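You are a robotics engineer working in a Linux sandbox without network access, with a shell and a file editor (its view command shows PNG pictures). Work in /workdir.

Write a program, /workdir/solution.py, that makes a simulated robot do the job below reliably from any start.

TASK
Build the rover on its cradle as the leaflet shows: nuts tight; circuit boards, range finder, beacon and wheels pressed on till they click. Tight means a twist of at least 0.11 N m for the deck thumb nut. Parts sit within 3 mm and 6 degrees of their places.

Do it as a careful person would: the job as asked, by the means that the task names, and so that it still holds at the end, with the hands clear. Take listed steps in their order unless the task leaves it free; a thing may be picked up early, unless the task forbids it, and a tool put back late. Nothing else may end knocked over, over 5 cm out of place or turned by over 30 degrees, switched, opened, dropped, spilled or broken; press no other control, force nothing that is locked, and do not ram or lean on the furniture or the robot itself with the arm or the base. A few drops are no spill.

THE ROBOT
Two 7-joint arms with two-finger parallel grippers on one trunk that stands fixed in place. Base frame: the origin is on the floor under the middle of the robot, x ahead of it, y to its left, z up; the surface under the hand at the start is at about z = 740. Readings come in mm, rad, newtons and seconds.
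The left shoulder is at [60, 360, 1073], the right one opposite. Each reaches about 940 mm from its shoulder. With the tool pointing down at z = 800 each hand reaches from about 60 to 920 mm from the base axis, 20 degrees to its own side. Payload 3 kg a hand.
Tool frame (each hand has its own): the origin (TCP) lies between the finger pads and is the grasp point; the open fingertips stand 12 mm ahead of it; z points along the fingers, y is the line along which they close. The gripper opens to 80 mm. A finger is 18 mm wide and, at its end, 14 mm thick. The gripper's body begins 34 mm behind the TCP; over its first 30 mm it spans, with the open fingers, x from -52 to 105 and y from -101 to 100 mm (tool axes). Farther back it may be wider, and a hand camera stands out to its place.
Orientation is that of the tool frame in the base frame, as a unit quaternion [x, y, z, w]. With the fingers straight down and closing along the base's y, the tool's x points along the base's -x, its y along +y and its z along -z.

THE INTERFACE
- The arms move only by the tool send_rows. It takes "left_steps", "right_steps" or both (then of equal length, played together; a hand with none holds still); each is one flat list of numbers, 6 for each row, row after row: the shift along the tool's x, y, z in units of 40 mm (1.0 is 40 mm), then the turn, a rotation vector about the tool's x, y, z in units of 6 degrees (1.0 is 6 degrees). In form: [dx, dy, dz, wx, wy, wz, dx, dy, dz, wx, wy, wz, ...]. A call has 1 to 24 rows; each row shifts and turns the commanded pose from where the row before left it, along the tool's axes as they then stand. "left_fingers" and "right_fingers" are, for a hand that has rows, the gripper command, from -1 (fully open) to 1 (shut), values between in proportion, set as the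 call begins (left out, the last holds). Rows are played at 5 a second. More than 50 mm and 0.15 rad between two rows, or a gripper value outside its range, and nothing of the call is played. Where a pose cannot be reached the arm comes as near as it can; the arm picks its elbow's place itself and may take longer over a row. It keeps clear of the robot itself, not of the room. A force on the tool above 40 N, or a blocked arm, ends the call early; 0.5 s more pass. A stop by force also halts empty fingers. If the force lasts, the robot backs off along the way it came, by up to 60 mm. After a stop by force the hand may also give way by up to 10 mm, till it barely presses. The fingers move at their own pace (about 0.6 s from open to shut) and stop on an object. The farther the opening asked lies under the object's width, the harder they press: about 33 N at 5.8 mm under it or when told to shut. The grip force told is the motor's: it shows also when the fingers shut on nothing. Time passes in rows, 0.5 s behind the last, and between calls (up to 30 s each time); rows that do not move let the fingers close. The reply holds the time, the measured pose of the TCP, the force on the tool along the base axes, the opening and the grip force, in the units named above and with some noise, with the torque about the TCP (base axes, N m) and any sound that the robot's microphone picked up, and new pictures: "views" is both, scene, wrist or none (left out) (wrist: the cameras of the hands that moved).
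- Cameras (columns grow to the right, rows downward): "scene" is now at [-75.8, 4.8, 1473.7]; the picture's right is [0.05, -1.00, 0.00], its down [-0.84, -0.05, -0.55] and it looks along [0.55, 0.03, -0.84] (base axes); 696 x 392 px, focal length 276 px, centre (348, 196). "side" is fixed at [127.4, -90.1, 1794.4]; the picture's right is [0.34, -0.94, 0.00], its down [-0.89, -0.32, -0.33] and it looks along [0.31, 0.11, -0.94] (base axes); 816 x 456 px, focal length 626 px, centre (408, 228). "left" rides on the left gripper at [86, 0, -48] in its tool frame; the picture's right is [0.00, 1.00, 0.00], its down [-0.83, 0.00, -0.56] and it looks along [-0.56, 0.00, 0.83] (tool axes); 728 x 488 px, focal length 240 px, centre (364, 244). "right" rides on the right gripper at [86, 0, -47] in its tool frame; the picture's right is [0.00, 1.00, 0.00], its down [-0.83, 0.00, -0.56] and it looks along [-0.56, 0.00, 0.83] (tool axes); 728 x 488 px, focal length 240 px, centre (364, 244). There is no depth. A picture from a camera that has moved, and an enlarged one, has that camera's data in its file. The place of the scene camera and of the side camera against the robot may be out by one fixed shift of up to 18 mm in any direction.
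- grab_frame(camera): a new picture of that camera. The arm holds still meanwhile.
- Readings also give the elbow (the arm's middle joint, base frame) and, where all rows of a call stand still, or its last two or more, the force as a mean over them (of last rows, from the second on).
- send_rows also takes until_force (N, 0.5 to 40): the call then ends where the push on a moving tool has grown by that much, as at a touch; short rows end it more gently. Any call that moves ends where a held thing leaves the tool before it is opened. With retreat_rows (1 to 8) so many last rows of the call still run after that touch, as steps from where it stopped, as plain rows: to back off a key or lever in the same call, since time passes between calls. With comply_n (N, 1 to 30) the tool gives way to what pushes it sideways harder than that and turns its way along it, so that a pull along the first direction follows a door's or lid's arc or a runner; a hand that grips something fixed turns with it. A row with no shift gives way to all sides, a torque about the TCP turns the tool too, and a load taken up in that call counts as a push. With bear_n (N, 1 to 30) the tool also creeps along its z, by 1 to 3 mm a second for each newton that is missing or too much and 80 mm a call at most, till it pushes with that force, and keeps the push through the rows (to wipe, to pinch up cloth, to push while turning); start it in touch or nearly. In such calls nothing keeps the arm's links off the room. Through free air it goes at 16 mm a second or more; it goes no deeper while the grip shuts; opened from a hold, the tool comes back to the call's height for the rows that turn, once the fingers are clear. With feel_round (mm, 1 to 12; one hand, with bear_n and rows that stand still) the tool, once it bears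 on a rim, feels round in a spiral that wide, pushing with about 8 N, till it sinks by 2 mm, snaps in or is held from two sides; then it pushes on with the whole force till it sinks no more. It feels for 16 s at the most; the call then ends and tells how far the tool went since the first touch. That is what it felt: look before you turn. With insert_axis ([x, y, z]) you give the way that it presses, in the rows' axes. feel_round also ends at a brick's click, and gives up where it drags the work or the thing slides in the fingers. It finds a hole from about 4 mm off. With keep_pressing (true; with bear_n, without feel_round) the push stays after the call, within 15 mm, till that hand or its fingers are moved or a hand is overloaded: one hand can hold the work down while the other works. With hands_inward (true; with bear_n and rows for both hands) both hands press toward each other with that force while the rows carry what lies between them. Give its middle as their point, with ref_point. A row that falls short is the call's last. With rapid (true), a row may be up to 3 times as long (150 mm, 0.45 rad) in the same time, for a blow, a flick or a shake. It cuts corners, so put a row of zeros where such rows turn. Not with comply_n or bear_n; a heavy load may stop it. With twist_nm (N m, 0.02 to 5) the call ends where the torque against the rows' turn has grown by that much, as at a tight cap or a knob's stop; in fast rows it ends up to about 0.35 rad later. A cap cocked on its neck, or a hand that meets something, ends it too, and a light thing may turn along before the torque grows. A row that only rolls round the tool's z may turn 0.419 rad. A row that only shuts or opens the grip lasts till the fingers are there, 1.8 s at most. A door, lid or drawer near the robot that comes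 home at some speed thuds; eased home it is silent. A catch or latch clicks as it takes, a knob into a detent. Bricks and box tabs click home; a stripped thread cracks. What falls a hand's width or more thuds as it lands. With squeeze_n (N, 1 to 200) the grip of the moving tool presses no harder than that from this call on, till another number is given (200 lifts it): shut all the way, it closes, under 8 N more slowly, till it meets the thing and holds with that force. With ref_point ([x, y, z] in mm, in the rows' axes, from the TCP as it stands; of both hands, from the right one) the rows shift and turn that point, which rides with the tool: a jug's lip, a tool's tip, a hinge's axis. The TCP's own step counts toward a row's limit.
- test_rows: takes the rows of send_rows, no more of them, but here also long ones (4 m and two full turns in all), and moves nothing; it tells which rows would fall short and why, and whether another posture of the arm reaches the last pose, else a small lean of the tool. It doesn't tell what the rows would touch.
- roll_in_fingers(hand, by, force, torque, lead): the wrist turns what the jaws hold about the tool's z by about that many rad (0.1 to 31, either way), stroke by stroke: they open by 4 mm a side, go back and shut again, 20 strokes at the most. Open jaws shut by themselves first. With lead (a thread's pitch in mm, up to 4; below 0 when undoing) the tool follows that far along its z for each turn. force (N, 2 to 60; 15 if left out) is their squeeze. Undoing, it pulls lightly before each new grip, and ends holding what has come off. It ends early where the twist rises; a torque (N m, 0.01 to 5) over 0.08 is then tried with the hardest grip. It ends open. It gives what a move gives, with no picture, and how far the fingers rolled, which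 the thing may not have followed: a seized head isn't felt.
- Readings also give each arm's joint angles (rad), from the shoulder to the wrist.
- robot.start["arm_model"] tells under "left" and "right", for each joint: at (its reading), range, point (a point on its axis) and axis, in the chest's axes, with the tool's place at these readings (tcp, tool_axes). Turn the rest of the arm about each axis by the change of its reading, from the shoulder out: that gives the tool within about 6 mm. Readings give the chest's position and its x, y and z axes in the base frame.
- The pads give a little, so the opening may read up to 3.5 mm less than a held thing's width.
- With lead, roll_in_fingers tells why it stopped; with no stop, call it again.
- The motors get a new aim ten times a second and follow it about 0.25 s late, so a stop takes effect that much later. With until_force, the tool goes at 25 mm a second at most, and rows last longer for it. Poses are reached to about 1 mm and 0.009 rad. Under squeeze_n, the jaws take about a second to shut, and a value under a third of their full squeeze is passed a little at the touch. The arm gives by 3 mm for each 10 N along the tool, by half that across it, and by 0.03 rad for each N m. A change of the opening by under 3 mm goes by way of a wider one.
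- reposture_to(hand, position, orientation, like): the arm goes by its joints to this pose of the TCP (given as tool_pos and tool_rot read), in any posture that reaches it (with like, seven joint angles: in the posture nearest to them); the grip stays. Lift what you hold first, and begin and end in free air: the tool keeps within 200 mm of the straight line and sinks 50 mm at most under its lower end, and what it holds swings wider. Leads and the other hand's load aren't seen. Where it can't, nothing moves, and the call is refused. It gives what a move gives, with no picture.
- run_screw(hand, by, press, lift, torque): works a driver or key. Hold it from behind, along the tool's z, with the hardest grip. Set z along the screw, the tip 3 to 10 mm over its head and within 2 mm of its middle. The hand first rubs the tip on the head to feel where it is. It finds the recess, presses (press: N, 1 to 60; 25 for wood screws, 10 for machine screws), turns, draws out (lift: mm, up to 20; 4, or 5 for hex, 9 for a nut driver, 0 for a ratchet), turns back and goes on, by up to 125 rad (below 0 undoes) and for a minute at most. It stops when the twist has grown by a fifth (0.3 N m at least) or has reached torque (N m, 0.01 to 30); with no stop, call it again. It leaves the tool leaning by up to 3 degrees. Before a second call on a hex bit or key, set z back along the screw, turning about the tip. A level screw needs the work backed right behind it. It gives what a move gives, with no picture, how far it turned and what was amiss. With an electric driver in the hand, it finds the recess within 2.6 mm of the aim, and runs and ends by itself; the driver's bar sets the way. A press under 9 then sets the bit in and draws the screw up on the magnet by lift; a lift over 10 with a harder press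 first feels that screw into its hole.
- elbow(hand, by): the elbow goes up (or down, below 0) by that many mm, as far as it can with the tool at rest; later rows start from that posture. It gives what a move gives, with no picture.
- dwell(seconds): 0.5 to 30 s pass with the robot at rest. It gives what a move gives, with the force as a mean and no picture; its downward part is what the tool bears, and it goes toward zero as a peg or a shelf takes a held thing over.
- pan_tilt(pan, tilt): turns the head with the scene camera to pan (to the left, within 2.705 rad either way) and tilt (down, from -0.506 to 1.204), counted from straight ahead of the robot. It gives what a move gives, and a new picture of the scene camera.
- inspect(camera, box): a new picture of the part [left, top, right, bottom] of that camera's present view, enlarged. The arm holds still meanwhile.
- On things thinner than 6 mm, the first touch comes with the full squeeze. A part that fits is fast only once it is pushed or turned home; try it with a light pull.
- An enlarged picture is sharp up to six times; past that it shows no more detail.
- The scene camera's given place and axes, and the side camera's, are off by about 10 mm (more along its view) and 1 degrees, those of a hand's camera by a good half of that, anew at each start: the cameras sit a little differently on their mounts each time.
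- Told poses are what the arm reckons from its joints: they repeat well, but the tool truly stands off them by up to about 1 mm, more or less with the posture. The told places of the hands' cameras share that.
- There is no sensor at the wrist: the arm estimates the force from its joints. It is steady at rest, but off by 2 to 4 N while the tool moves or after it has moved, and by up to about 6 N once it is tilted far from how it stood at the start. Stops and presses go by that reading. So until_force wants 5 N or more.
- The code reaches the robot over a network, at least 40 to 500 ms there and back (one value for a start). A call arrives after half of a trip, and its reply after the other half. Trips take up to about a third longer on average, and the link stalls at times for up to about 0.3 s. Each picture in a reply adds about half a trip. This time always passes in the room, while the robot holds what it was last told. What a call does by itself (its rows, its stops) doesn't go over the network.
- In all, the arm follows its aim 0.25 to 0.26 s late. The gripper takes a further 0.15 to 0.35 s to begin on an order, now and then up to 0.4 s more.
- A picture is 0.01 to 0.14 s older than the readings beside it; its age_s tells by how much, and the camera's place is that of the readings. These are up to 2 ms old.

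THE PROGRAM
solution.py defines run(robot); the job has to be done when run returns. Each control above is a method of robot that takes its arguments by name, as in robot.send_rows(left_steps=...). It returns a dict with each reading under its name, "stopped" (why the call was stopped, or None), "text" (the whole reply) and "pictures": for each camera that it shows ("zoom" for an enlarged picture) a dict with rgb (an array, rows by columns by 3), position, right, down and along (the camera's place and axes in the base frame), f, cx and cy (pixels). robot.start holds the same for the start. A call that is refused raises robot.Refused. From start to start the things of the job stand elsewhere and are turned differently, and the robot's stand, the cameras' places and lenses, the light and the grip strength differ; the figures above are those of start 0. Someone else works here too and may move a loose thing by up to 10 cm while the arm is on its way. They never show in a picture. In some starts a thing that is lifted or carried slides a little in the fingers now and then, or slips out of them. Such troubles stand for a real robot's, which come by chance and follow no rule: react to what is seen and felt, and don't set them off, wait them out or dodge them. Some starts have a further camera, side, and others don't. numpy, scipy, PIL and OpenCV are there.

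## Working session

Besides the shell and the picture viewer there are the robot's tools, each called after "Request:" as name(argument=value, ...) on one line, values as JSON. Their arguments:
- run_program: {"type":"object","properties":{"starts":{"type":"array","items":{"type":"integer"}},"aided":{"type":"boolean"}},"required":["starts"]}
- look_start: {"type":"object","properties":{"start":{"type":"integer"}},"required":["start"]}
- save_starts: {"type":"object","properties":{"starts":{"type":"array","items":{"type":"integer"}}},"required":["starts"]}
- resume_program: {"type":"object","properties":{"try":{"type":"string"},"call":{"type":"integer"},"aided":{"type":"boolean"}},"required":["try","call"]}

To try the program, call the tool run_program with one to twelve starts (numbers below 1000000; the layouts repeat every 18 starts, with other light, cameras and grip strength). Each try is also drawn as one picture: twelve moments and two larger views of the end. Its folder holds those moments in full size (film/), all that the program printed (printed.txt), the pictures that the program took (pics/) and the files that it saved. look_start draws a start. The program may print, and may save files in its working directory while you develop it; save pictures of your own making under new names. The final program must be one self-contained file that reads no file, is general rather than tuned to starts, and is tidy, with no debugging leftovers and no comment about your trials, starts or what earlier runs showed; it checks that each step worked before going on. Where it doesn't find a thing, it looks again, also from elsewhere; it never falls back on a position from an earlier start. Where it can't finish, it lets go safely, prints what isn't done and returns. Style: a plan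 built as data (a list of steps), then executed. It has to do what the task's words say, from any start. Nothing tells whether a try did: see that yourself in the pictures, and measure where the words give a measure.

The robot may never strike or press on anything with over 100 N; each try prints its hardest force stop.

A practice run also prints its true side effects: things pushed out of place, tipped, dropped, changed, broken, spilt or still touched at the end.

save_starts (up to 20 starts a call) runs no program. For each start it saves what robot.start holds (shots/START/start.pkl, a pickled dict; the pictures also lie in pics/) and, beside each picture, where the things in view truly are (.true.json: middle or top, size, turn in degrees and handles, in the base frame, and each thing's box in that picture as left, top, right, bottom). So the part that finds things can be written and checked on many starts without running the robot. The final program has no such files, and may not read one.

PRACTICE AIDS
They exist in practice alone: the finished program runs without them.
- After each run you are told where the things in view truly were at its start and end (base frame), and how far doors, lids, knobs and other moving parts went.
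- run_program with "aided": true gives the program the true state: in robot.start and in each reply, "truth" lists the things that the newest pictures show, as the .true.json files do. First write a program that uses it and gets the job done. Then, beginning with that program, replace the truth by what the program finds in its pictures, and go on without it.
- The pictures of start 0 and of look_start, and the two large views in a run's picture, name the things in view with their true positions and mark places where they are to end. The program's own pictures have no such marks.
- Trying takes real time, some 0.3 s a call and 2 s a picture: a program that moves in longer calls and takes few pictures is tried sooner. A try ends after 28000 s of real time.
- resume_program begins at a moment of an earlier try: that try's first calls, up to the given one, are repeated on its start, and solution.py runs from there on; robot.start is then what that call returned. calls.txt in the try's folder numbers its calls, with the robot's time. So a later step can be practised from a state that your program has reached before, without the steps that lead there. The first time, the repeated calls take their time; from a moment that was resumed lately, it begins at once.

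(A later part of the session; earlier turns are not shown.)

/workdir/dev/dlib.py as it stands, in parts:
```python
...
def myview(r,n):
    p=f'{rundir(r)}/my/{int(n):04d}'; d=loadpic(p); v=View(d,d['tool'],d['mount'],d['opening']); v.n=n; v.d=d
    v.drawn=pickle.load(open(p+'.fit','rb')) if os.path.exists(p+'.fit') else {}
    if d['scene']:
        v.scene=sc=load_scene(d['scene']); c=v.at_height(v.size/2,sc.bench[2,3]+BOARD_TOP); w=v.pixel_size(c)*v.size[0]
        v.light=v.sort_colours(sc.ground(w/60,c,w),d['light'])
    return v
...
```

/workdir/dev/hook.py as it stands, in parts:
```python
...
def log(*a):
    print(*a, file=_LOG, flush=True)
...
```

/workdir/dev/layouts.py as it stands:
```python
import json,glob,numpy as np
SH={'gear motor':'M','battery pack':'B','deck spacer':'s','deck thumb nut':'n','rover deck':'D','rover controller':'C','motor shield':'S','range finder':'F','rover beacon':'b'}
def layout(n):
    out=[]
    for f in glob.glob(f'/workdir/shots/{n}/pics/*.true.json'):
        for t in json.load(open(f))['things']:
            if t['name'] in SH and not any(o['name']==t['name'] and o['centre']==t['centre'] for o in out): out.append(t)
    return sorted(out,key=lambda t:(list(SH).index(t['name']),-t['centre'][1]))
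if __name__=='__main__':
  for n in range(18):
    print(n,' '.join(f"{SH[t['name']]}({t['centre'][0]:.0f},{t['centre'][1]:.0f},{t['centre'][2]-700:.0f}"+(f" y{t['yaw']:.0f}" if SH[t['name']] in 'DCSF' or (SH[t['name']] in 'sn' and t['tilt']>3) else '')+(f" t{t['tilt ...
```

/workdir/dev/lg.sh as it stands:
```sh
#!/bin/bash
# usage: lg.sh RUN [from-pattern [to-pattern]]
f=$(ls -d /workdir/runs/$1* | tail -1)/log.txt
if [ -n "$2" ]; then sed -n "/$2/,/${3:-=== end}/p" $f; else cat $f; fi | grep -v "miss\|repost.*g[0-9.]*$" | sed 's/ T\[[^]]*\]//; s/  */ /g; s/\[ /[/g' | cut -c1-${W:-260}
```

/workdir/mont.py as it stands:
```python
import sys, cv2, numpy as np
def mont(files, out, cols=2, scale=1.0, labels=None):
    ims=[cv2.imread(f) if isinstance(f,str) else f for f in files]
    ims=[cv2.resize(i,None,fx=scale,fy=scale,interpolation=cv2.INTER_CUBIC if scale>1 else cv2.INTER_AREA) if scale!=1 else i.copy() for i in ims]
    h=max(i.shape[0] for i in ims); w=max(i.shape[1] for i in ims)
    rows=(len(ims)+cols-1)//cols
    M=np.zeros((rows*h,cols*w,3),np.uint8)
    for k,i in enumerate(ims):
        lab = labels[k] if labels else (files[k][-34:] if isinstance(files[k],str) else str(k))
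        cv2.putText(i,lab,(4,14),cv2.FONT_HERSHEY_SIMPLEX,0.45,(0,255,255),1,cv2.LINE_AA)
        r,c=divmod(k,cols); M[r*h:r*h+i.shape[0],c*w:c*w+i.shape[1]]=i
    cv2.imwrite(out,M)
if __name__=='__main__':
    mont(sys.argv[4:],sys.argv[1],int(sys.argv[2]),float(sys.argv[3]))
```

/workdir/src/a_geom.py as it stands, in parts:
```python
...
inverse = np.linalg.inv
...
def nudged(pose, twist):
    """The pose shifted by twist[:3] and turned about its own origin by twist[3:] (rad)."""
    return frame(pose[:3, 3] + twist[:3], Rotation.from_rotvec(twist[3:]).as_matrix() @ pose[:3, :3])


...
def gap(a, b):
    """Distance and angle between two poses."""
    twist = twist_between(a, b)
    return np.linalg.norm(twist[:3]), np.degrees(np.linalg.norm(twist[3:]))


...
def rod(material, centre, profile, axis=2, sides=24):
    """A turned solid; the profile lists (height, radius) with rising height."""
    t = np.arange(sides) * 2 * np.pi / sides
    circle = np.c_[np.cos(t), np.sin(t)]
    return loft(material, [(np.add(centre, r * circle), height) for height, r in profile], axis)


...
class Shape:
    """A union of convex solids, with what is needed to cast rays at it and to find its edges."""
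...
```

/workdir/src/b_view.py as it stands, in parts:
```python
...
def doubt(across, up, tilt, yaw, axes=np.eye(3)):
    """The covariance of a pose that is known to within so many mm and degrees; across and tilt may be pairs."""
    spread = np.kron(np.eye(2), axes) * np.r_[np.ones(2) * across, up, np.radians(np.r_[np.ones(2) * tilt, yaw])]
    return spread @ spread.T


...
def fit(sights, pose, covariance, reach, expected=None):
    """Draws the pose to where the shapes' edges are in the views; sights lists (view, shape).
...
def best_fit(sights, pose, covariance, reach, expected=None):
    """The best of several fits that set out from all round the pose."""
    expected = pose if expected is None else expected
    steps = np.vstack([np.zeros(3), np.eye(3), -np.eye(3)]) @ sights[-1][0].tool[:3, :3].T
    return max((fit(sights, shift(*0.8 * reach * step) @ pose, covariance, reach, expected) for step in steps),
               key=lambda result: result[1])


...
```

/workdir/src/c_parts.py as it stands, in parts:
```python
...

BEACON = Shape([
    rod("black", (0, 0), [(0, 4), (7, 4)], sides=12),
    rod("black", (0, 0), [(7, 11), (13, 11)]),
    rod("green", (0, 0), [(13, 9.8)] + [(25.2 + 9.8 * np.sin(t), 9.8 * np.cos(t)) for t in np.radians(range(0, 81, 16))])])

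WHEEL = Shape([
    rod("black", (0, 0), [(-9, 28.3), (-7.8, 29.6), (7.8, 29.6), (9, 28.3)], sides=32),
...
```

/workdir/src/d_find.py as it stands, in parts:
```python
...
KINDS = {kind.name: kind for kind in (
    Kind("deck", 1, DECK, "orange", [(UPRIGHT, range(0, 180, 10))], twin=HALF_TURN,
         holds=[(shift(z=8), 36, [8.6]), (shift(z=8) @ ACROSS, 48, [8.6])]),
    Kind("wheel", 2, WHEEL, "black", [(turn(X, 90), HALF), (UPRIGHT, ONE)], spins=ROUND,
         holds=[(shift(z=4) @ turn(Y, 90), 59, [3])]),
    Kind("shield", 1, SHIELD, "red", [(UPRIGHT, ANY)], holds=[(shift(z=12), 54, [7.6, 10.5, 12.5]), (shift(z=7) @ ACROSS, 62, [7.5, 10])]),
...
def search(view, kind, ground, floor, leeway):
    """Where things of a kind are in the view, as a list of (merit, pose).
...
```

View /workdir/v/t.png

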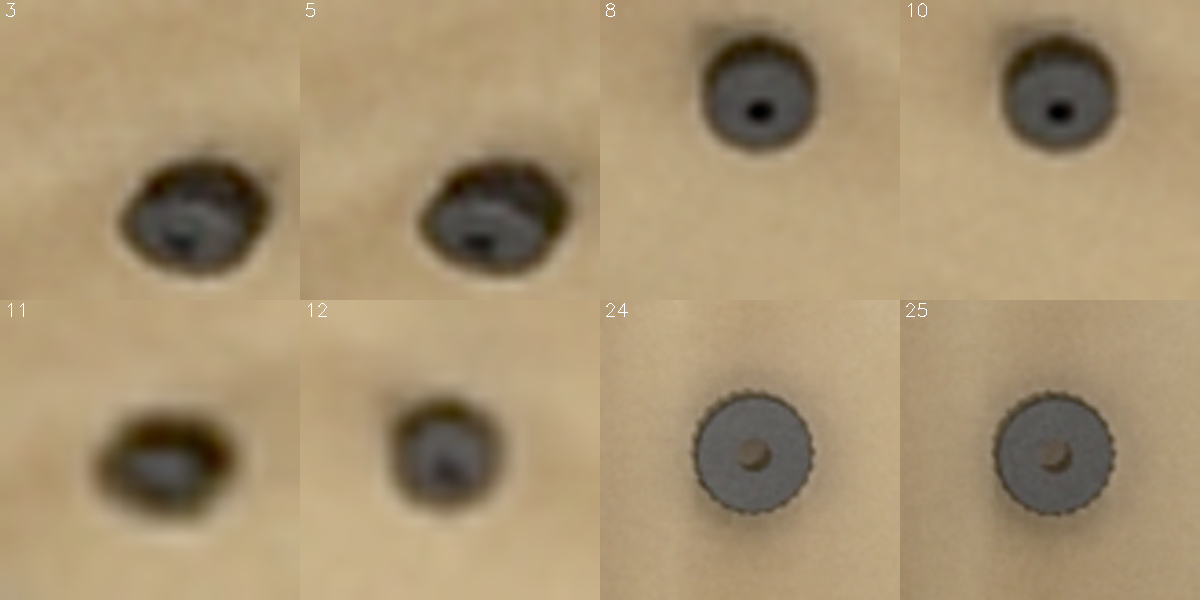

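```bash
cd /workdir; W=200 dev/lg.sh 015_start111 "^#10[0-9] " "^#135 " | head -60; python3 dev/ov.py 015_start111 118 120 124 126 015_start108:202 015_start108:204 -c 3 -s 0.8
```

```text
#101 149s send_r l 1 -> [754.9, 39.7, 830.8] F[-0.5, -0.2, -0.2] w11.2 g25.1
#102 153s send_r l 19 {'until_force': 8} -> [756.1, 39.5, 797.3] F[-1.5, -0.4, 4.0] w11.2 g25.6
 short -0.05 off [0.77 -0.37 -0. ] [0.2 -0.1 0.2]
#103 155s send_r l 1 {'left_fingers': 0.6} -> [756.3, 39.5, 795.1] F[-0.4, 0.0, 0.3] w16.3 g0.1
#104 156s send_r l 2 -> [756.3, 39.6, 839.7] F[-0.3, -0.5, -0.8] w16.3 g0.0
 rover v[105] s=0.55 d=[-0.26 -0.14 -0.43] [-0.1 0.1 -0. ] at [679.53 -0.18 775.47] [-0.1 0. -0.1]
 refit chassis v[105] s=0.58 d=[-0. -0.03 -0.01] [-0. 0. 0.]
 refit spacer v[105] s=0.55 d=[0.6 -0.31 0.42] [0.1 -0.3 -0.5]
 SEATED [0.6 -0.31 0.42] [0.1 -0.3 0. ]
=== rear right spacer after call 105 real 306s cpu 30s
 plan right spacer direct=True w=11 take [456.88 174.35 761.62] [180. 0. -150.5] leave [755.47 -40.24 797.57] [-179.8 -0. 179.9] q=[0.43 1.06 -0. 1.13 -0. 0.96 0.44] 1.2s
#108 165s send_r r 1 {'right_fingers': 0.55} -> [456.6, 174.3, 871.2] F[-1.0, -1.0, -0.4] w18.2 g0.1
 spot spacer v[109] | 0.55 [458.03 175.23 750.88] [-0.1 0.1 -1. ]
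 plan right spacer direct=True w=11 take [458.03 175.23 761.62] [-180. 0. -151.] leave [755.47 -40.24 797.57] [-179.8 -0. 179.9] q=[0.43 1.06 -0. 1.13 -0. 0.96 0.44] 0.8s
#110 168s send_r r 3 -> [458.5, 175.5, 801.9] F[-1.3, 0.3, -0.2] w18.2 g0.0
 refit spacer v[109, 111] s=0.63 d=[-0.63 -0.29 1.86] [-0.1 0. 1.1]
#112 169s send_r r 1 -> [457.2, 174.5, 786.0] F[-0.2, -0.1, 1.2] w18.2 g0.0
#113 171s send_r r 1 {'until_force': 8} -> [457.5, 175.5, 763.4] F[-0.7, 0.4, 0.6] w18.2 g0.1
#114 172s send_r r 1 {'right_fingers': 1.0} -> [457.4, 175.4, 762.9] F[-0.6, 0.8, 0.9] w10.9 g25.1
#115 173s send_r r 3 -> [457.8, 175.2, 823.2] F[-1.0, 0.1, -0.1] w10.9 g25.0
#117 176s send_r r 1 -> [755.8, -38.9, 867.2] F[-0.6, 0.7, 0.2] w11.2 g25.4
 refit spacer v[118] s=0.51 d=[0.8 0.03 2.99] [-0.3 17.2 -0. ]
 refit spacer v[118] s=0.53 d=[0.18 0.05 0.05] [-0.3 0.8 -0.1]
 rover v[118] s=0.56 d=[1.07 -0.18 -0.51] [0.1 0.1 0.3] at [680.6 -0.39 774.94] [-0.1 0.1 0.2]
 refit chassis v[118] s=0.64 d=[-0.13 0.33 0.08] [0.1 0. -0.2]
#119 178s send_r r 4 -> [753.1, -39.9, 831.4] F[-0.1, 0.2, 1.0] w10.9 g25.1
 refit spacer v[120] s=0.50 d=[-0.11 -0.03 -0.32] [0.2 -0.6 0.2]
 refit spacer v[120] s=0.53 d=[0.38 0.03 -0.02] [-0.1 0.2 0. ]
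 rover v[118, 120] s=0.49 d=[-0.15 0.09 0.49] [-0.1 -0.2 -0.1] at [680.32 0.04 775.51] [-0.1 -0.1 -0.1]
 refit chassis v[118, 120] s=0.58 d=[0.13 -0.16 0.16] [0.1 0.1 0.1]
#121 180s send_r r 1 -> [753.9, -40.2, 830.9] F[-1.2, 1.7, 3.0] w10.9 g24.8
#122 181s send_r r 21 {'until_force': 8} -> [754.3, -40.4, 830.9] F[-0.1, 0.6, 0.8] w10.9 g25.0 STOP<row 4 (right hand): the force on the tool changed by as much as was asked>
 short 37.17 off [1.03 -0.14 -0.03] [0.3 -0.5 0.1]
#123 190s send_r r 5 {'bear_n': 10, 'insert_axis': [0.31, -0.01, 0.95], 'feel_round': 3} -> [751.5, -40.0, 819.3] F[0.8, 2.0, 1.6] w10.6 g24.7 the right tool went since the first touch: [-2.5, 0.2, -1
 short 25.54 off [-1.77 0.25 0. ] [0. 0.1 0.1]
#124 192s send_r r 3 -> [752.1, -39.9, 830.7] F[-1.3, 0.5, 0.0] w10.6 g24.6
#125 193s send_r r 2 -> [752.6, -40.7, 864.3] F[-0.1, -0.8, 0.7] w10.6 g24.7
 refit spacer v[126] s=0.43 d=[-0.54 -0.21 -4.4 ] [-0.1 -11.8 -0. ]
 rover v[126] s=0.59 d=[-0.04 0.61 -0.17] [-0.2 -0.1 -0.1] at [680.41 0.49 775.5 ] [-0.1 -0.1 -0.1]
 refit chassis v[126] s=0.66 d=[0.15 0.04 0.05] [0. 0.1 -0. ]
#127 195s send_r r 3 -> [756.8, -39.4, 836.3] F[0.2, 0.3, 1.3] w10.6 g25.0
 refit spacer v[128] s=0.46 d=[-0.06 0.04 -0.01] [-0.4 0.3 0. ]
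 rover v[126, 128] s=0.58 d=[0.02 -0.11 0.17] [-0. 0. -0.] at [680.59 0.42 775.72] [-0.1 0.1 -0.1]
 refit chassis v[126, 128] s=0.66 d=[-0.01 -0.04 0.1 ] [-0. 0.1 -0. ]
#129 196s send_r r 1 -> [755.6, -40.0, 833.5] F[-0.4, -0.6, 0.3] w10.6 g25.1
#130 201s send_r r 19 {'until_force': 8} -> [756.3, -39.3, 799.1] F[-2.9, -1.3, 5.5] w10.6 g25.4
 short 0.57 off [0.02 0.51 -0. ] [0. 0.1 0.1]
#131 202s send_r r 1 {'right_fingers': 0.6} -> [756.2, -39.3, 799.0] F[0.2, -0.2, 0.3] w15.7 g0.1
#132 203s send_r r 2 -> [755.4, -39.8, 840.5] F[-0.6, -0.1, -0.2] w15.7 g0.1
 rover v[133] s=0.64 d=[-0.6 0.17 -0.01] [0.2 0. 0. ] at [679.97 0.55 775.81] [0.1 0.2 -0.1]
 refit chassis v[133] s=0.70 d=[0.09 0.01 0.03] [-0. 0.1 0. ]
 refit spacer v[133] s=0.66 d=[-0.09 0.28 0.65] [-0.1 0. -0.1]
 SEATED [-0.09 0.28 0.65] [-0.1 0. 0. ]
=== front left spacer after call 133 real 417s cpu 34s
 plan left spacer direct=True w=11 take [496.37 296.25 769.64] [180. 0. 162.4] leave [604.23 40.66 798.2 ] [-179.8 -0.2 134.9] q=[0.53 0.65 0. 1.88 0. 0.61 -0.26] 0.2sTraceback (most recent call last):
  File "/workdir/dev/ov.py", line 11, in <module>
    p=f'{rundir(r)}/my/{int(n):04d}'; d=loadpic(p); v=View(d,d['tool'],d['mount'],d['opening'])
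                                        ~~~~~~~^^^
  File "<string>", line 10, in loadpic
FileNotFoundError: [Errno 2] No such file or directory: '/workdir/runs/015_start111/my/0124.pkl'
```

View /workdir/v/ov.png

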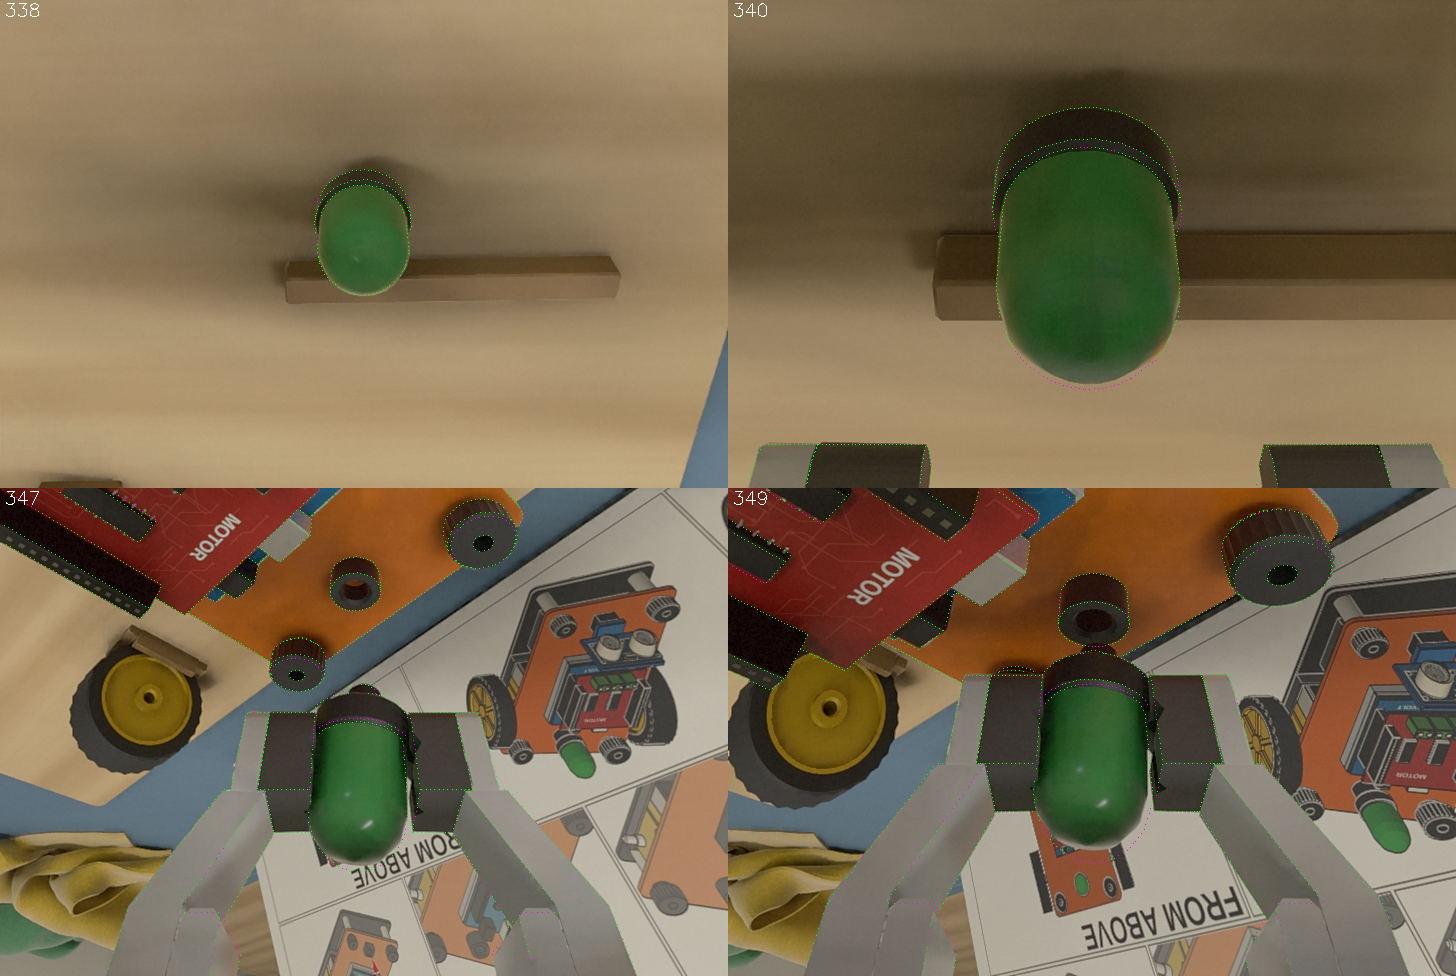

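```bash
cd /workdir; python3 dev/ov.py 015_start111 118 120 126 128 015_start108:202 015_start108:204 -c 3 -s 0.9 -g 1
```

```text
(no output)
```

View /workdir/v/ov.png

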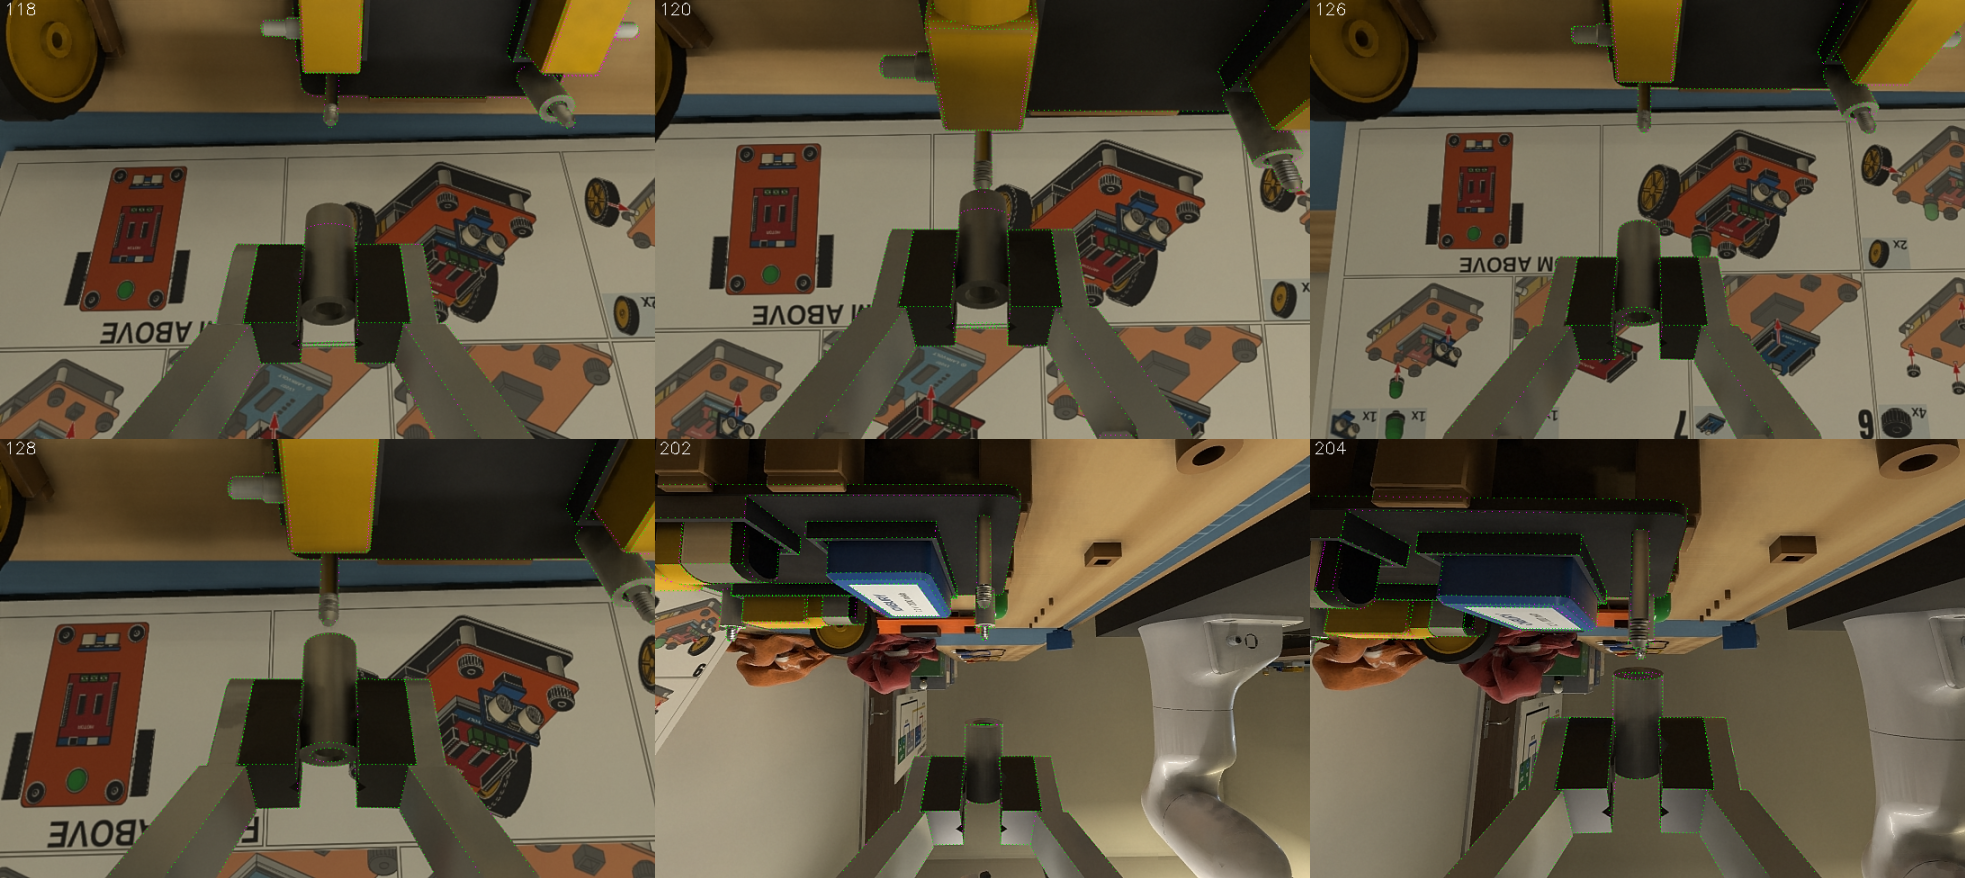

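```bash
cd /workdir; python3 - <<'E'
import re
s=open('src/c_parts.py').read()
old=s[s.index('BEACON = Shape(['):s.index('WHEEL = Shape([')]
new='''BEACON = Shape([
    rod("black", (0, 0), [(0, 3), (8.2, 3)], sides=12),
    rod("black", (0, 0), [(8.2, 11), (13.7, 11)]),
    rod("green", (0, 0), [(13.7, 9.7)] + [(25.6 + 9.6 * np.sin(t), 9.8 * np.cos(t)) for t in np.radians(range(0, 81, 16))])])

'''
open('src/c_parts.py','w').write(s.replace(old,new))
E
cat > dev/t_hand.py <<'E'
exec(open('/workdir/dev/dlib.py').read())
import re
num=lambda s:[float(x) for x in re.findall(r'-?\d+\.?\d*',s)]
out=[]
for r in sorted(glob.glob(f'/workdir/runs/{sys.argv[1]}*'))[int(sys.argv[2])::2]:
    held=False; seen={}
    for l in open(r+'/log.txt'):
        if "_fingers': 1.0" in l: held=True;k=0;G=None
        elif "_fingers'" in l or 'roll_i' in l or ('until_force' in l and held): held=False
        elif held and l.startswith('   refit') and l.count(',')==0 and l.split()[1] not in('chassis','left','right') and not (l.split()[1] in('deck','controller') and prev.startswith('   rover')):
            n=int(re.search(r'v\[(\d+)',l).group(1)); d=np.array(num(l.split('d=')[1])); d[3:]=np.radians(d[3:])
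            if n not in seen: k+=1; seen[n]=[l.split()[1],k,[]]
            seen[n][2].append(d)
        prev=l
    for n,(name,k,ds) in seen.items():
        v=myview(r.split('/')[-1],n); pose=v.drawn[name][1]; shape=KINDS[name].shape
        if k==1:
            for d in ds[::-1]: pose=nudged(pose,-d)
            G=inverse(v.tool)@pose
        e=v.tool@G; v.hiders=v.hand; ax=v.tool[:3,:3]
        tight=fit([(v,shape)],e,doubt((0.6,0.3),0.7,(0.7,0.7),0.7,ax),2.0)
        loose=best_fit([(v,shape)],e,doubt((2,0.6),3,(2,6),2,ax),5,e)
        g=gap(tight[0],loose[0]); out.append((name,tight[1],loose[1],*g))
        if g[0]>0.9 or g[1]>3.5 or tight[1]<.33: print(r[-3:],n,k,name,'tight %.2f'%tight[1],np.array(gap(e,tight[0])).round(1),'loose %.2f'%loose[1],np.array(gap(e,loose[0])).round(1),flush=True)
E
(python3 dev/t_hand.py 015 0 > /tmp/a.txt & python3 dev/t_hand.py 015 1 > /tmp/b.txt; wait); cat /tmp/a.txt /tmp/b.txt | sort
```

```text
100 143 2 spacer tight 0.44 [0.9 0.4] loose 0.53 [1.6 0.6]
100 160 1 spacer tight 0.37 [0.7 0.4] loose 0.45 [1.7 0.6]
100 162 2 spacer tight 0.34 [0.7 0.6] loose 0.48 [2.1 0.9]
101 163 1 spacer tight 0.37 [0.8 0.4] loose 0.48 [1.7 0.4]
101 165 2 spacer tight 0.43 [0.8 0.4] loose 0.54 [1.7 0.5]
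101 99 1 spacer tight 0.44 [0.4 0.3] loose 0.50 [1.4 0.4]
102 118 1 spacer tight 0.47 [0.5 0.3] loose 0.56 [1.4 0.5]
102 120 2 spacer tight 0.47 [0.5 0.4] loose 0.57 [1.4 0.4]
102 158 2 spacer tight 0.47 [0.5 0.3] loose 0.56 [1.4 0.4]
102 247 1 nut tight 0.52 [0.9 0.1] loose 0.62 [2.  0.3]
102 249 2 nut tight 0.49 [0.9 0.1] loose 0.62 [2.  0.4]
103 140 1 spacer tight 0.35 [0.7 0.6] loose 0.47 [1.9 0.9]
103 142 2 spacer tight 0.35 [0.7 0.4] loose 0.50 [2.  0.4]
103 160 1 spacer tight 0.47 [0.4 0.2] loose 0.54 [1.4 0.3]
103 347 1 beacon tight 0.41 [1.3 1.9] loose 0.49 [2.2 3.5]
103 349 2 beacon tight 0.34 [1.3 1.3] loose 0.44 [1.9 3.5]
103 38 1 battery tight 0.54 [1.8 0.5] loose 0.64 [2.6 0.7]
103 391 1 beacon tight 0.46 [1.7 0.3] loose 0.51 [2.4 0.4]
103 393 2 beacon tight 0.40 [1.6 0.8] loose 0.46 [2.  1.4]
103 40 2 battery tight 0.47 [1.8 0.4] loose 0.60 [2.5 0.7]
103 515 2 wheel tight 0.30 [0.5 0.1] loose 0.34 [0.9 1.4]
103 578 2 wheel tight 0.17 [0.3 0.2] loose 0.18 [0.5 1.1]
103 58 1 motor tight 0.41 [1.1 0.3] loose 0.48 [2.1 0.1]
104 118 1 spacer tight 0.40 [0.3 0.4] loose 0.50 [2.5 0.4]
104 120 2 spacer tight 0.31 [0.2 0.1] loose 0.44 [2.2 0.3]
104 137 1 spacer tight 0.47 [1.1 0.3] loose 0.55 [ 4.4 17.5]
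104 228 1 spacer tight 0.38 [0.9 0.3] loose 0.50 [1.7 0.3]
104 230 2 spacer tight 0.35 [0.9 0.3] loose 0.52 [2.1 0.1]
104 430 2 beacon tight 0.33 [0.8 0.6] loose 0.38 [1.2 1.2]
104 467 2 wheel tight 0.15 [0.5 0.3] loose 0.16 [1.  2.3]
105 107 2 spacer tight 0.51 [0.5 0.8] loose 0.56 [1.2 1.1]
105 145 2 spacer tight 0.51 [0.4 1.2] loose 0.58 [1.3 1.6]
105 205 2 nut tight 0.49 [0.6 0.2] loose 0.56 [1.4 0.4]
106 110 1 spacer tight 0.36 [1.1 0.3] loose 0.53 [2.3 0.4]
106 112 2 spacer tight 0.33 [1.  0.3] loose 0.49 [2.1 0.3]
107 104 2 spacer tight 0.46 [0.5 0.3] loose 0.54 [1.5 0.3]
107 292 1 controller tight 0.29 [1.  0.2] loose 0.48 [3.  4.8]
107 294 2 controller tight 0.28 [0.4 0.5] loose 0.49 [3.  4.8]
107 374 2 wheel tight 0.25 [1.3 0.5] loose 0.28 [1.5 1.4]
108 128 1 spacer tight 0.45 [0.6 0.4] loose 0.60 [2.  0.3]
108 130 2 spacer tight 0.40 [0.6 0.5] loose 0.56 [1.9 0.5]
108 202 1 spacer tight 0.45 [0.1 0.7] loose 0.53 [1.1 8.4]
108 204 2 spacer tight 0.42 [0.1 0.1] loose 0.48 [5.5 5.2]
108 369 1 controller tight 0.24 [0.2 0.3] loose 0.48 [3.6 2.8]
108 371 2 controller tight 0.21 [0.9 1.5] loose 0.47 [3.5 2.7]
109 101 2 spacer tight 0.39 [0.3 0.1] loose 0.46 [ 1.7 19.4]
109 417 1 wheel tight 0.18 [2.5 1.4] loose 0.47 [ 2.  10.4]
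109 424 2 wheel tight 0.12 [0.5 1.2] loose 0.39 [ 3.2 10.9]
109 99 1 spacer tight 0.45 [0.3 0.6] loose 0.44 [2.1 9.1]
110 118 1 spacer tight 0.50 [0.4 0.3] loose 0.54 [ 4.9 19.7]
110 140 2 spacer tight 0.40 [0.4 0.4] loose 0.49 [1.5 0.4]
110 315 1 nut tight 0.39 [0.4 2. ] loose 0.60 [1.8 6.7]
110 317 2 nut tight 0.34 [0.3 2.2] loose 0.58 [2.1 6.5]
110 98 1 spacer tight 0.44 [0.1 0.8] loose 0.47 [ 4.4 21.7]
111 100 2 spacer tight 0.37 [0.6 0.4] loose 0.53 [1.6 0.2]
111 118 1 spacer tight 0.43 [1.5 0.5] loose 0.54 [ 3.3 19.2]
111 120 2 spacer tight 0.25 [0.5 0.2] loose 0.43 [1.6 0.8]
111 98 1 spacer tight 0.39 [0.6 0.2] loose 0.53 [1.6 0.3]
```

```bash
cd /workdir; sed -i 's/tight=fit(\[(v,shape)\],e,doubt((0.6,0.3),0.7,(0.7,0.7),0.7,ax),2.0)/tight=best_fit([(v,shape)],e,doubt((1.5,0.5),2,(0.7,0.7),0.7,ax),3.0,e)/; s/if g\[0\]>0.9 or g\[1\]>3.5 or/if g[0]>0.7 or g[1]>2 or/' dev/t_hand.py; (python3 dev/t_hand.py 015 0 > /tmp/a.txt & python3 dev/t_hand.py 015 1 > /tmp/b.txt; wait); cat /tmp/a.txt /tmp/b.txt | sort
```

```text
103 347 1 beacon tight 0.45 [2.2 1.1] loose 0.49 [2.2 3.5]
103 476 2 wheel tight 0.42 [0.9 0.4] loose 0.42 [0.8 2.4]
103 578 2 wheel tight 0.18 [0.4 0.2] loose 0.18 [0.5 1.1]
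104 137 1 spacer tight 0.47 [1.2 0.3] loose 0.55 [ 4.4 17.5]
104 467 2 wheel tight 0.15 [0.7 0.1] loose 0.16 [1.  2.3]
107 374 2 wheel tight 0.27 [1.5 0.6] loose 0.28 [1.5 1.4]
108 202 1 spacer tight 0.46 [0.2 0.5] loose 0.53 [1.1 8.4]
108 204 2 spacer tight 0.44 [0.6 0.2] loose 0.48 [5.5 5.2]
109 101 2 spacer tight 0.39 [0.6 0.1] loose 0.46 [ 1.7 19.4]
109 417 1 wheel tight 0.25 [3.2 2. ] loose 0.47 [ 2.  10.4]
109 424 2 wheel tight 0.17 [3.9 1.9] loose 0.39 [ 3.2 10.9]
109 99 1 spacer tight 0.45 [0.4 0.6] loose 0.44 [2.1 9.1]
110 118 1 spacer tight 0.51 [0.8 0.3] loose 0.54 [ 4.9 19.7]
110 315 1 nut tight 0.38 [0.7 1.4] loose 0.60 [1.8 6.7]
110 317 2 nut tight 0.36 [0.7 2.2] loose 0.58 [2.1 6.5]
110 98 1 spacer tight 0.46 [0.4 0.7] loose 0.47 [ 4.4 21.7]
111 118 1 spacer tight 0.45 [1.6 0.6] loose 0.54 [ 3.3 19.2]
```

```bash
cd /workdir; for f in runs/01[0-5]*/log.txt; do grep -H -n "TROUBLE.*held thing left" $f | cut -c1-60; done; for s in $(grep -l "TROUBLE.*held thing left" runs/015*/log.txt); do echo $s; grep -v miss $s | grep -B5 -A5 "TROUBLE.*held thing left" | sed 's/ T\[[^]]*\]//; s/  */ /g' | cut -c1-170; done
```

```text
runs/015_start100/log.txt:217:   !! TROUBLE stopped (left ha
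runs/015_start102/log.txt:319:   !! TROUBLE stopped in row 3
runs/015_start108/log.txt:37:   !! TROUBLE stopped in row 3 
runs/015_start108/log.txt:645:   !! TROUBLE stopped in row 3
runs/015_start100/log.txt
#122 188s send_r l 1 -> [682.1, 108.8, 792.5] F[0.9, -0.2, -0.5] w17.5 g0.1
#123 190s send_r l 1 {'until_force': 8} -> [682.5, 108.7, 769.7] F[0.9, -0.8, -1.0] w17.5 g0.1
#124 191s send_r l 1 {'left_fingers': 1.0} -> [682.5, 108.7, 769.8] F[0.9, -0.8, -0.9] w11.2 g20.7
#125 192s send_r l 3 -> [682.9, 109.1, 829.3] F[1.2, -0.6, 0.3] w0.0 g16.8
#126 193s repost l -> [683.2, 109.2, 830.1] F[0.6, -0.8, 1.3] w0.0 g16.7 STOP<stopped (left hand): the held thing left the tool>
 !! TROUBLE stopped (left hand): the held thing left the tool; the commanded pose is now the measured one
#127 194s send_r l 2 -> [683.6, 108.9, 875.4] F[1.1, -1.9, 0.5] w0.0 g16.5
 spot spacer v[128] | 0.43 [683.54 109. 759.14] [ 0.5 -0.4 2.5]
 plan left spacer direct=True w=11 take [683.52 109. 769.92] [180. 0. 79.6] leave [705.61 -40.72 797.63] [-179.9 0.5 -0.4] q=[ 0.56 1.04 0. 1.16 0. 0.95 -2.6 ] 0.6s
#129 196s repost l -> [683.5, 109.3, 879.9] F[0.2, -1.9, 0.9] w0.0 g16.9
#130 198s send_r l 1 {'left_fingers': 0.55} -> [683.5, 109.3, 879.8] F[0.2, -2.0, 0.9] w17.8 g0.2
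runs/015_start102/log.txt
 refit deck v[168, 170] s=0.64 d=[-0.13 0. 0.22] [0.2 0.1 0. ]
#171 254s send_r l 1 -> [538.6, 212.5, 794.6] F[-0.8, -0.5, -0.7] w54.8 g0.1
#172 255s send_r l 1 {'until_force': 8} -> [539.6, 212.3, 772.3] F[-1.1, 0.3, -0.6] w54.8 g0.2
#173 257s send_r l 1 {'left_fingers': 1.0} -> [539.6, 212.3, 772.2] F[-1.2, 0.3, -0.7] w47.6 g20.8
#174 259s send_r l 3 -> [539.6, 212.5, 832.3] F[-0.8, -0.3, -0.8] w0.0 g16.6 STOP<row 3 (left hand): the held thing left the tool>
 !! TROUBLE stopped in row 3 (left hand): the held thing left the tool; the commanded pose is now the measured one
#175 260s send_r l 2 -> [539.3, 212.6, 874.5] F[0.0, 0.2, -1.1] w0.0 g16.2
 spot deck v[176] | 0.57 [539.05 212.26 755.34] [0.3 0.1 0. ]
 plan left deck direct=True w=48 take [539.06 212.28 772. ] [180. 0. 90.] leave [530.55 -48.83 813.42] [179.8 -0. 89.8] q=[ 0.72 0.6 -0. 1.93 -0. 0.61 -0.85] 0.1s
#177 262s repost l -> [539.6, 212.6, 882.0] F[-0.5, -0.3, -0.4] w0.0 g17.0
#178 264s send_r l 1 {'left_fingers': -0.38} -> [539.6, 212.6, 881.9] F[-0.6, -0.3, -0.2] w54.8 g0.2
runs/015_start108/log.txt
 refit battery v[28, 30] s=0.68 d=[-0.2 0.11 -1.22] [-0. 0.1 0.1]
#31 50s send_r r 1 -> [477.6, -233.9, 789.5] F[0.0, 0.6, 3.0] w79.4 g0.1
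#32 51s send_r r 1 {'until_force': 8} -> [476.9, -233.5, 767.9] F[0.7, -1.4, 0.9] w79.4 g0.0
#33 53s send_r r 1 {'right_fingers': 1.0} -> [476.9, -233.5, 767.9] F[-1.4, -1.5, 1.2] w69.5 g25.7
#34 55s send_r r 3 -> [476.4, -233.4, 828.0] F[-0.1, -1.5, 0.6] w0.0 g20.6 STOP<row 3 (right hand): the held thing left the tool>
 !! TROUBLE stopped in row 3 (right hand): the held thing left the tool; the commanded pose is now the measured one
#35 56s send_r r 2 -> [475.9, -233.3, 876.1] F[-0.9, -0.2, -1.4] w0.0 g20.5
 spot battery v[36] | 0.65 [ 476.99 -232.73 747. ] [ -0.2 0. -99.4]
 plan right battery direct=True w=70 take [ 476.99 -232.7 768.62] [-180. 0. -99.3] leave [442.63 1.42 796.63] [-180. 0. 0.1] q=[ 0.76 0.44 0. 2.29 0. 0.41 -2.39] 0.1s
#37 58s repost r -> [477.1, -232.5, 878.4] F[-0.6, -2.0, -0.3] w0.0 g20.3
#38 59s send_r r 1 {'right_fingers': -0.92} -> [477.1, -232.5, 878.4] F[-0.9, -1.8, 0.5] w77.0 g0.1
--
 refit controller v[349, 351] s=0.53 d=[-0.08 -0.14 0.21] [ 0.4 0.3 -0.1]
#352 1150s send_r r 1 -> [436.4, -436.8, 775.2] F[0.0, -0.4, 1.4] w62.9 g0.1
#353 1151s send_r r 1 {'until_force': 8} -> [434.8, -437.7, 754.2] F[0.6, -1.8, 1.5] w62.9 g0.1
#354 1153s send_r r 1 {'right_fingers': 1.0} -> [434.8, -437.7, 754.2] F[-0.3, -1.1, 0.7] w55.4 g26.1
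#355 1155s send_r r 3 -> [435.1, -437.6, 814.2] F[-0.9, -1.4, 1.7] w0.0 g20.1 STOP<row 3 (right hand): the held thing left the tool>
 !! TROUBLE stopped in row 3 (right hand): the held thing left the tool; the commanded pose is now the measured one
#356 1156s send_r r 3 -> [433.9, -437.8, 875.6] F[-0.2, -0.7, 0.2] w0.0 g20.4
 spot controller v[357] | 0.49 [ 432.34 -434.97 739.49] [ -0.3 -0.4 145.6]
 plan right controller direct=True w=56 take [ 434.85 -436.7 753.47] [180. 0. 145.6] leave [476.38 -1.91 821.07] [-179.9 -0.2 0.2] q=[ 0.71 0.43 -0. 2.22 -0. 0.49 -2.43] 
#358 1158s repost r -> [435.2, -436.6, 863.7] F[-1.5, 0.5, 2.7] w0.0 g20.3
#359 1159s send_r r 1 {'right_fingers': -0.57} -> [435.1, -436.6, 863.5] F[-1.2, -0.4, 1.0] w63.1 g0.1
```

```bash
cd /workdir; grep "===" runs/015_start106/log.txt | head; python3 dev/layouts.py | sed -n '1p;4p;8p;9p;11p;17p' | cut -c1-200; W=200 dev/lg.sh 015_start106 "=== front right spacer" | head -50; ls runs/015_start106/my | grep png | tr '\n' ' '
```

```text
=== battery after call 25 real 93s cpu 19s
=== left motor after call 45 real 155s cpu 22s
=== right motor after call 68 real 206s cpu 26s
=== rear left spacer after call 87 real 247s cpu 29s
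=== rear right spacer after call 117 real 321s cpu 35s
=== front left spacer after call 138 real 384s cpu 38s
=== front right spacer after call 157 real 439s cpu 43s
=== end real 630s cpu 94s
0 M(431,156,59) M(432,-155,59) B(477,-234,57) s(319,352,46 y-175 t90) s(598,347,51) s(380,305,59) s(322,301,59) n(253,-28,46) n(351,-89,54) n(492,-102,54) n(576,-353,50 y-9 t90) D(490,262,64 y-90) C(4
3 M(632,156,59) M(632,-156,59) B(717,-383,49) s(602,352,46 y2 t90) s(497,297,59) s(458,175,51) s(482,-9,59) n(626,-200,54) n(462,-242,46) n(835,-287,46) n(623,-385,46) D(752,305,63 y103 t9) C(743,-222
7 M(581,156,59) M(582,-155,59) B(665,-271,57) s(476,384,51) s(568,223,59) s(417,4,46 y89 t90) s(767,-12,51) n(506,15,54) n(544,-79,54) n(408,-246,46) n(517,-365,46) D(693,292,64 y81) C(812,-307,49 y-1
8 M(531,106,59) M(532,-205,59) B(600,-290,57) s(443,303,51) s(691,129,59) s(369,5,51) s(369,-21,46 y90 t90) n(498,41,54) n(369,-165,46) n(388,-243,54) n(407,-290,54) D(607,230,64 y75) C(600,-436,49 y-
10 M(581,156,59) M(582,-155,59) B(781,-315,54 t7) s(764,187,46 y-92 t90) s(682,109,59) s(515,93,59) s(742,66,59) n(483,120,54) n(613,110,54) n(571,86,54) n(640,-274,54) D(636,274,64 y83) C(640,-382,53
16 M(531,106,59) M(532,-205,59) B(559,-278,57) s(349,205,51) s(550,66,59) s(713,32,46 y-103 t90) s(386,-101,59) n(372,1,48 y-153 t23) n(457,-32,54) n(390,-181,54) n(642,-403,50 y-113 t90) D(590,212,64
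=== front right spacer after call 157 real 439s cpu 43s
 plan NONE spacer [715.62 50.59 745.76] [180. 89.1 -17.2]
 !! TROUBLE no grip is within reach
#158 216s send_r r 2 -> [504.3, -10.4, 875.8] F[0.4, -0.4, -1.1] w15.6 g0.0
 plan NONE spacer [715.62 50.59 745.76] [180. 89.1 -17.2]
 !! TROUBLE no grip is within reach
 plan NONE spacer [715.62 50.59 745.76] [180. 89.1 -17.2]
 !! TROUBLE no grip is within reach
#161 225s send_r l 1 {'left_fingers': -1.0} -> [550.3, 239.2, 1071.9] F[-1.7, 1.3, 0.0] w79.5 g0.1
#169 234s send_r r 1 {'right_fingers': -1.0} -> [549.3, -340.0, 1071.4] F[0.4, -1.0, 0.7] w80.1 g0.1
 spot deck v[163, 164] | 0.58 [589.64 210.89 755.95] [0.2 0. 0.1]
 spot wheel v[163, 164] | 0.47 [640.44 -200.16 778.85] [89.6 0.2 0.1] | 0.43 [640.61 99.1 779.28] [89.9 0.3 -0.1]
 spot shield v[163, 164] | 0.50 [465.07 -504.18 738.5 ] [0.1 -0.4 -22.3]
 spot battery v[163, 164]
 spot controller v[163, 164] | 0.44 [411.53 -251.02 746.79] [0.3 1.4 -129.2]
 spot motor v[163, 164]
 spot beacon v[163, 164] | 0.47 [449.08 54.55 747.64] [-2.4 1.3 1.1]
 spot finder v[163, 164] | 0.31 [633.84 -141.75 747.23] [-0. 0. 170.6]
 spot nut v[163, 164] | 0.54 [640.87 -397.07 749.77] [3.1 87.9 -86.5] | 0.49 [456.84 -33.45 747.69] [1.6 -0.9 -1.8] | 0.49 [373.05 -0.44 740.79] [-1.2 -19.3 7.8] | 0.46 [390.15 -181.53 748.79] [-2.5 -
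 spot spacer v[163, 164] | 0.54 [716.14 49.38 745.58] [-173.2 86.2 -8.3]
 plan NONE spacer [716.14 49.38 746.31] [180. 86.2 -15.1]
 !! TROUBLE no grip is within reach
 plan NONE spacer [716.14 49.38 746.31] [180. 86.2 -15.1]
 !! TROUBLE no grip is within reach
 plan NONE spacer [716.14 49.38 746.31] [180. 86.2 -15.1]
 !! TROUBLE no grip is within reach
 spot deck v[178, 179] | 0.57 [589.67 211.04 756.26] [0.2 0.3 0.1]
 spot wheel v[178, 179] | 0.46 [640.66 -200.36 778.41] [89.4 1.3 -0.1] | 0.44 [640.61 99.25 779.31] [89.9 -1.6 0. ]
 spot shield v[178, 179] | 0.50 [465.18 -504.78 738.07] [-0. -0.4 -22.3]
 spot battery v[178, 179]
 spot controller v[178, 179] | 0.45 [411.83 -251.18 746.94] [0.4 1.7 -129.3]
 spot motor v[178, 179]
 spot beacon v[178, 179] | 0.44 [449.03 54.95 747.87] [-2.2 1.3 1.6]
 spot finder v[178, 179] | 0.33 [633.78 -142.65 747.89] [1.1 -0.1 170.5]
 spot nut v[178, 179] | 0.52 [373.27 -0.25 741.12] [-0.5 -22.2 3.1] | 0.51 [641.08 -397.05 750.28] [-48.2 86.9 -138.7] | 0.47 [456.65 -33.28 747.71] [0.7 -0.8 6. ] | 0.46 [390.53 -181.79 749.06] [-2.3
 spot spacer v[178, 179] | 0.55 [716.15 49.5 745.57] [-172.2 86.5 -6.7]
 plan NONE spacer [716.15 49.5 746.26] [180. 86.5 -14.5]
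 !! TROUBLE no grip is within reach
 plan NONE spacer [716.15 49.5 746.26] [180. 86.5 -14.5]
 !! TROUBLE no grip is within reach
 plan NONE spacer [716.15 49.5 746.26] [180. 86.5 -14.5]
 !! TROUBLE no grip is within reach
 spot deck v[192, 193] | 0.58 [589.88 210.72 755.97] [0.2 0.3 0.1]
 spot wheel v[192, 193] | 0.46 [640.98 -200.32 778.23] [89.3 1.5 -0. ] | 0.44 [640.95 98.85 778.56] [90. 0.6 0.1]
 spot shield v[192, 193] | 0.51 [465.33 -504.81 738.37] [-0. -0.4 -22.2]
 spot battery v[192, 193]
 spot controller v[192, 193] | 0.45 [411.72 -251.24 746.74] [0.3 1.3 -129.1]
 spot motor v[192, 193]
 spot beacon v[192, 193] | 0.45 [449.39 54.66 748.29] [-2.7 1.4 2.5]
 spot finder v[192, 193] | 0.31 [634. -142.04 747.64] [-0.1 -0.1 170.8]
0003.png 0005.png 0008.png 0010.png 0011.png 0012.png 0014.png 0015.png 0016.png 0017.png 0018.png 0021.png 0022.png 0023.png 0024.png 0025.png 0028.png 0030.png 0038.png 0040.png 0045.png 0048.png 0052.png 0054.png 0061.png 0063.png 0068.png 0071.png 0073.png 0080.png 0082.png 0087.png 0090.png 0092.png 0099.png 0101.png 0103.png 0110.png 0112.png 0117.png 0120.png 0122.png 0130.png 0132.png 0138.png 0141.png 0143.png 0150.png 0152.png 0157.png 0162.png 0163.png 0164.png 0165.png 0166.png 0170.png 0171.png 0172.png 0173.png 0174.png 0177.png 0178.png 0179.png 0180.png 0181.png 0184.png 0185.png 0186.png 0187.png 0188.png 0191.png 0192.png 0193.png 0194.png 0195.png 0198.png 0199.png 0200.png 0201.png 0202.png 
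```

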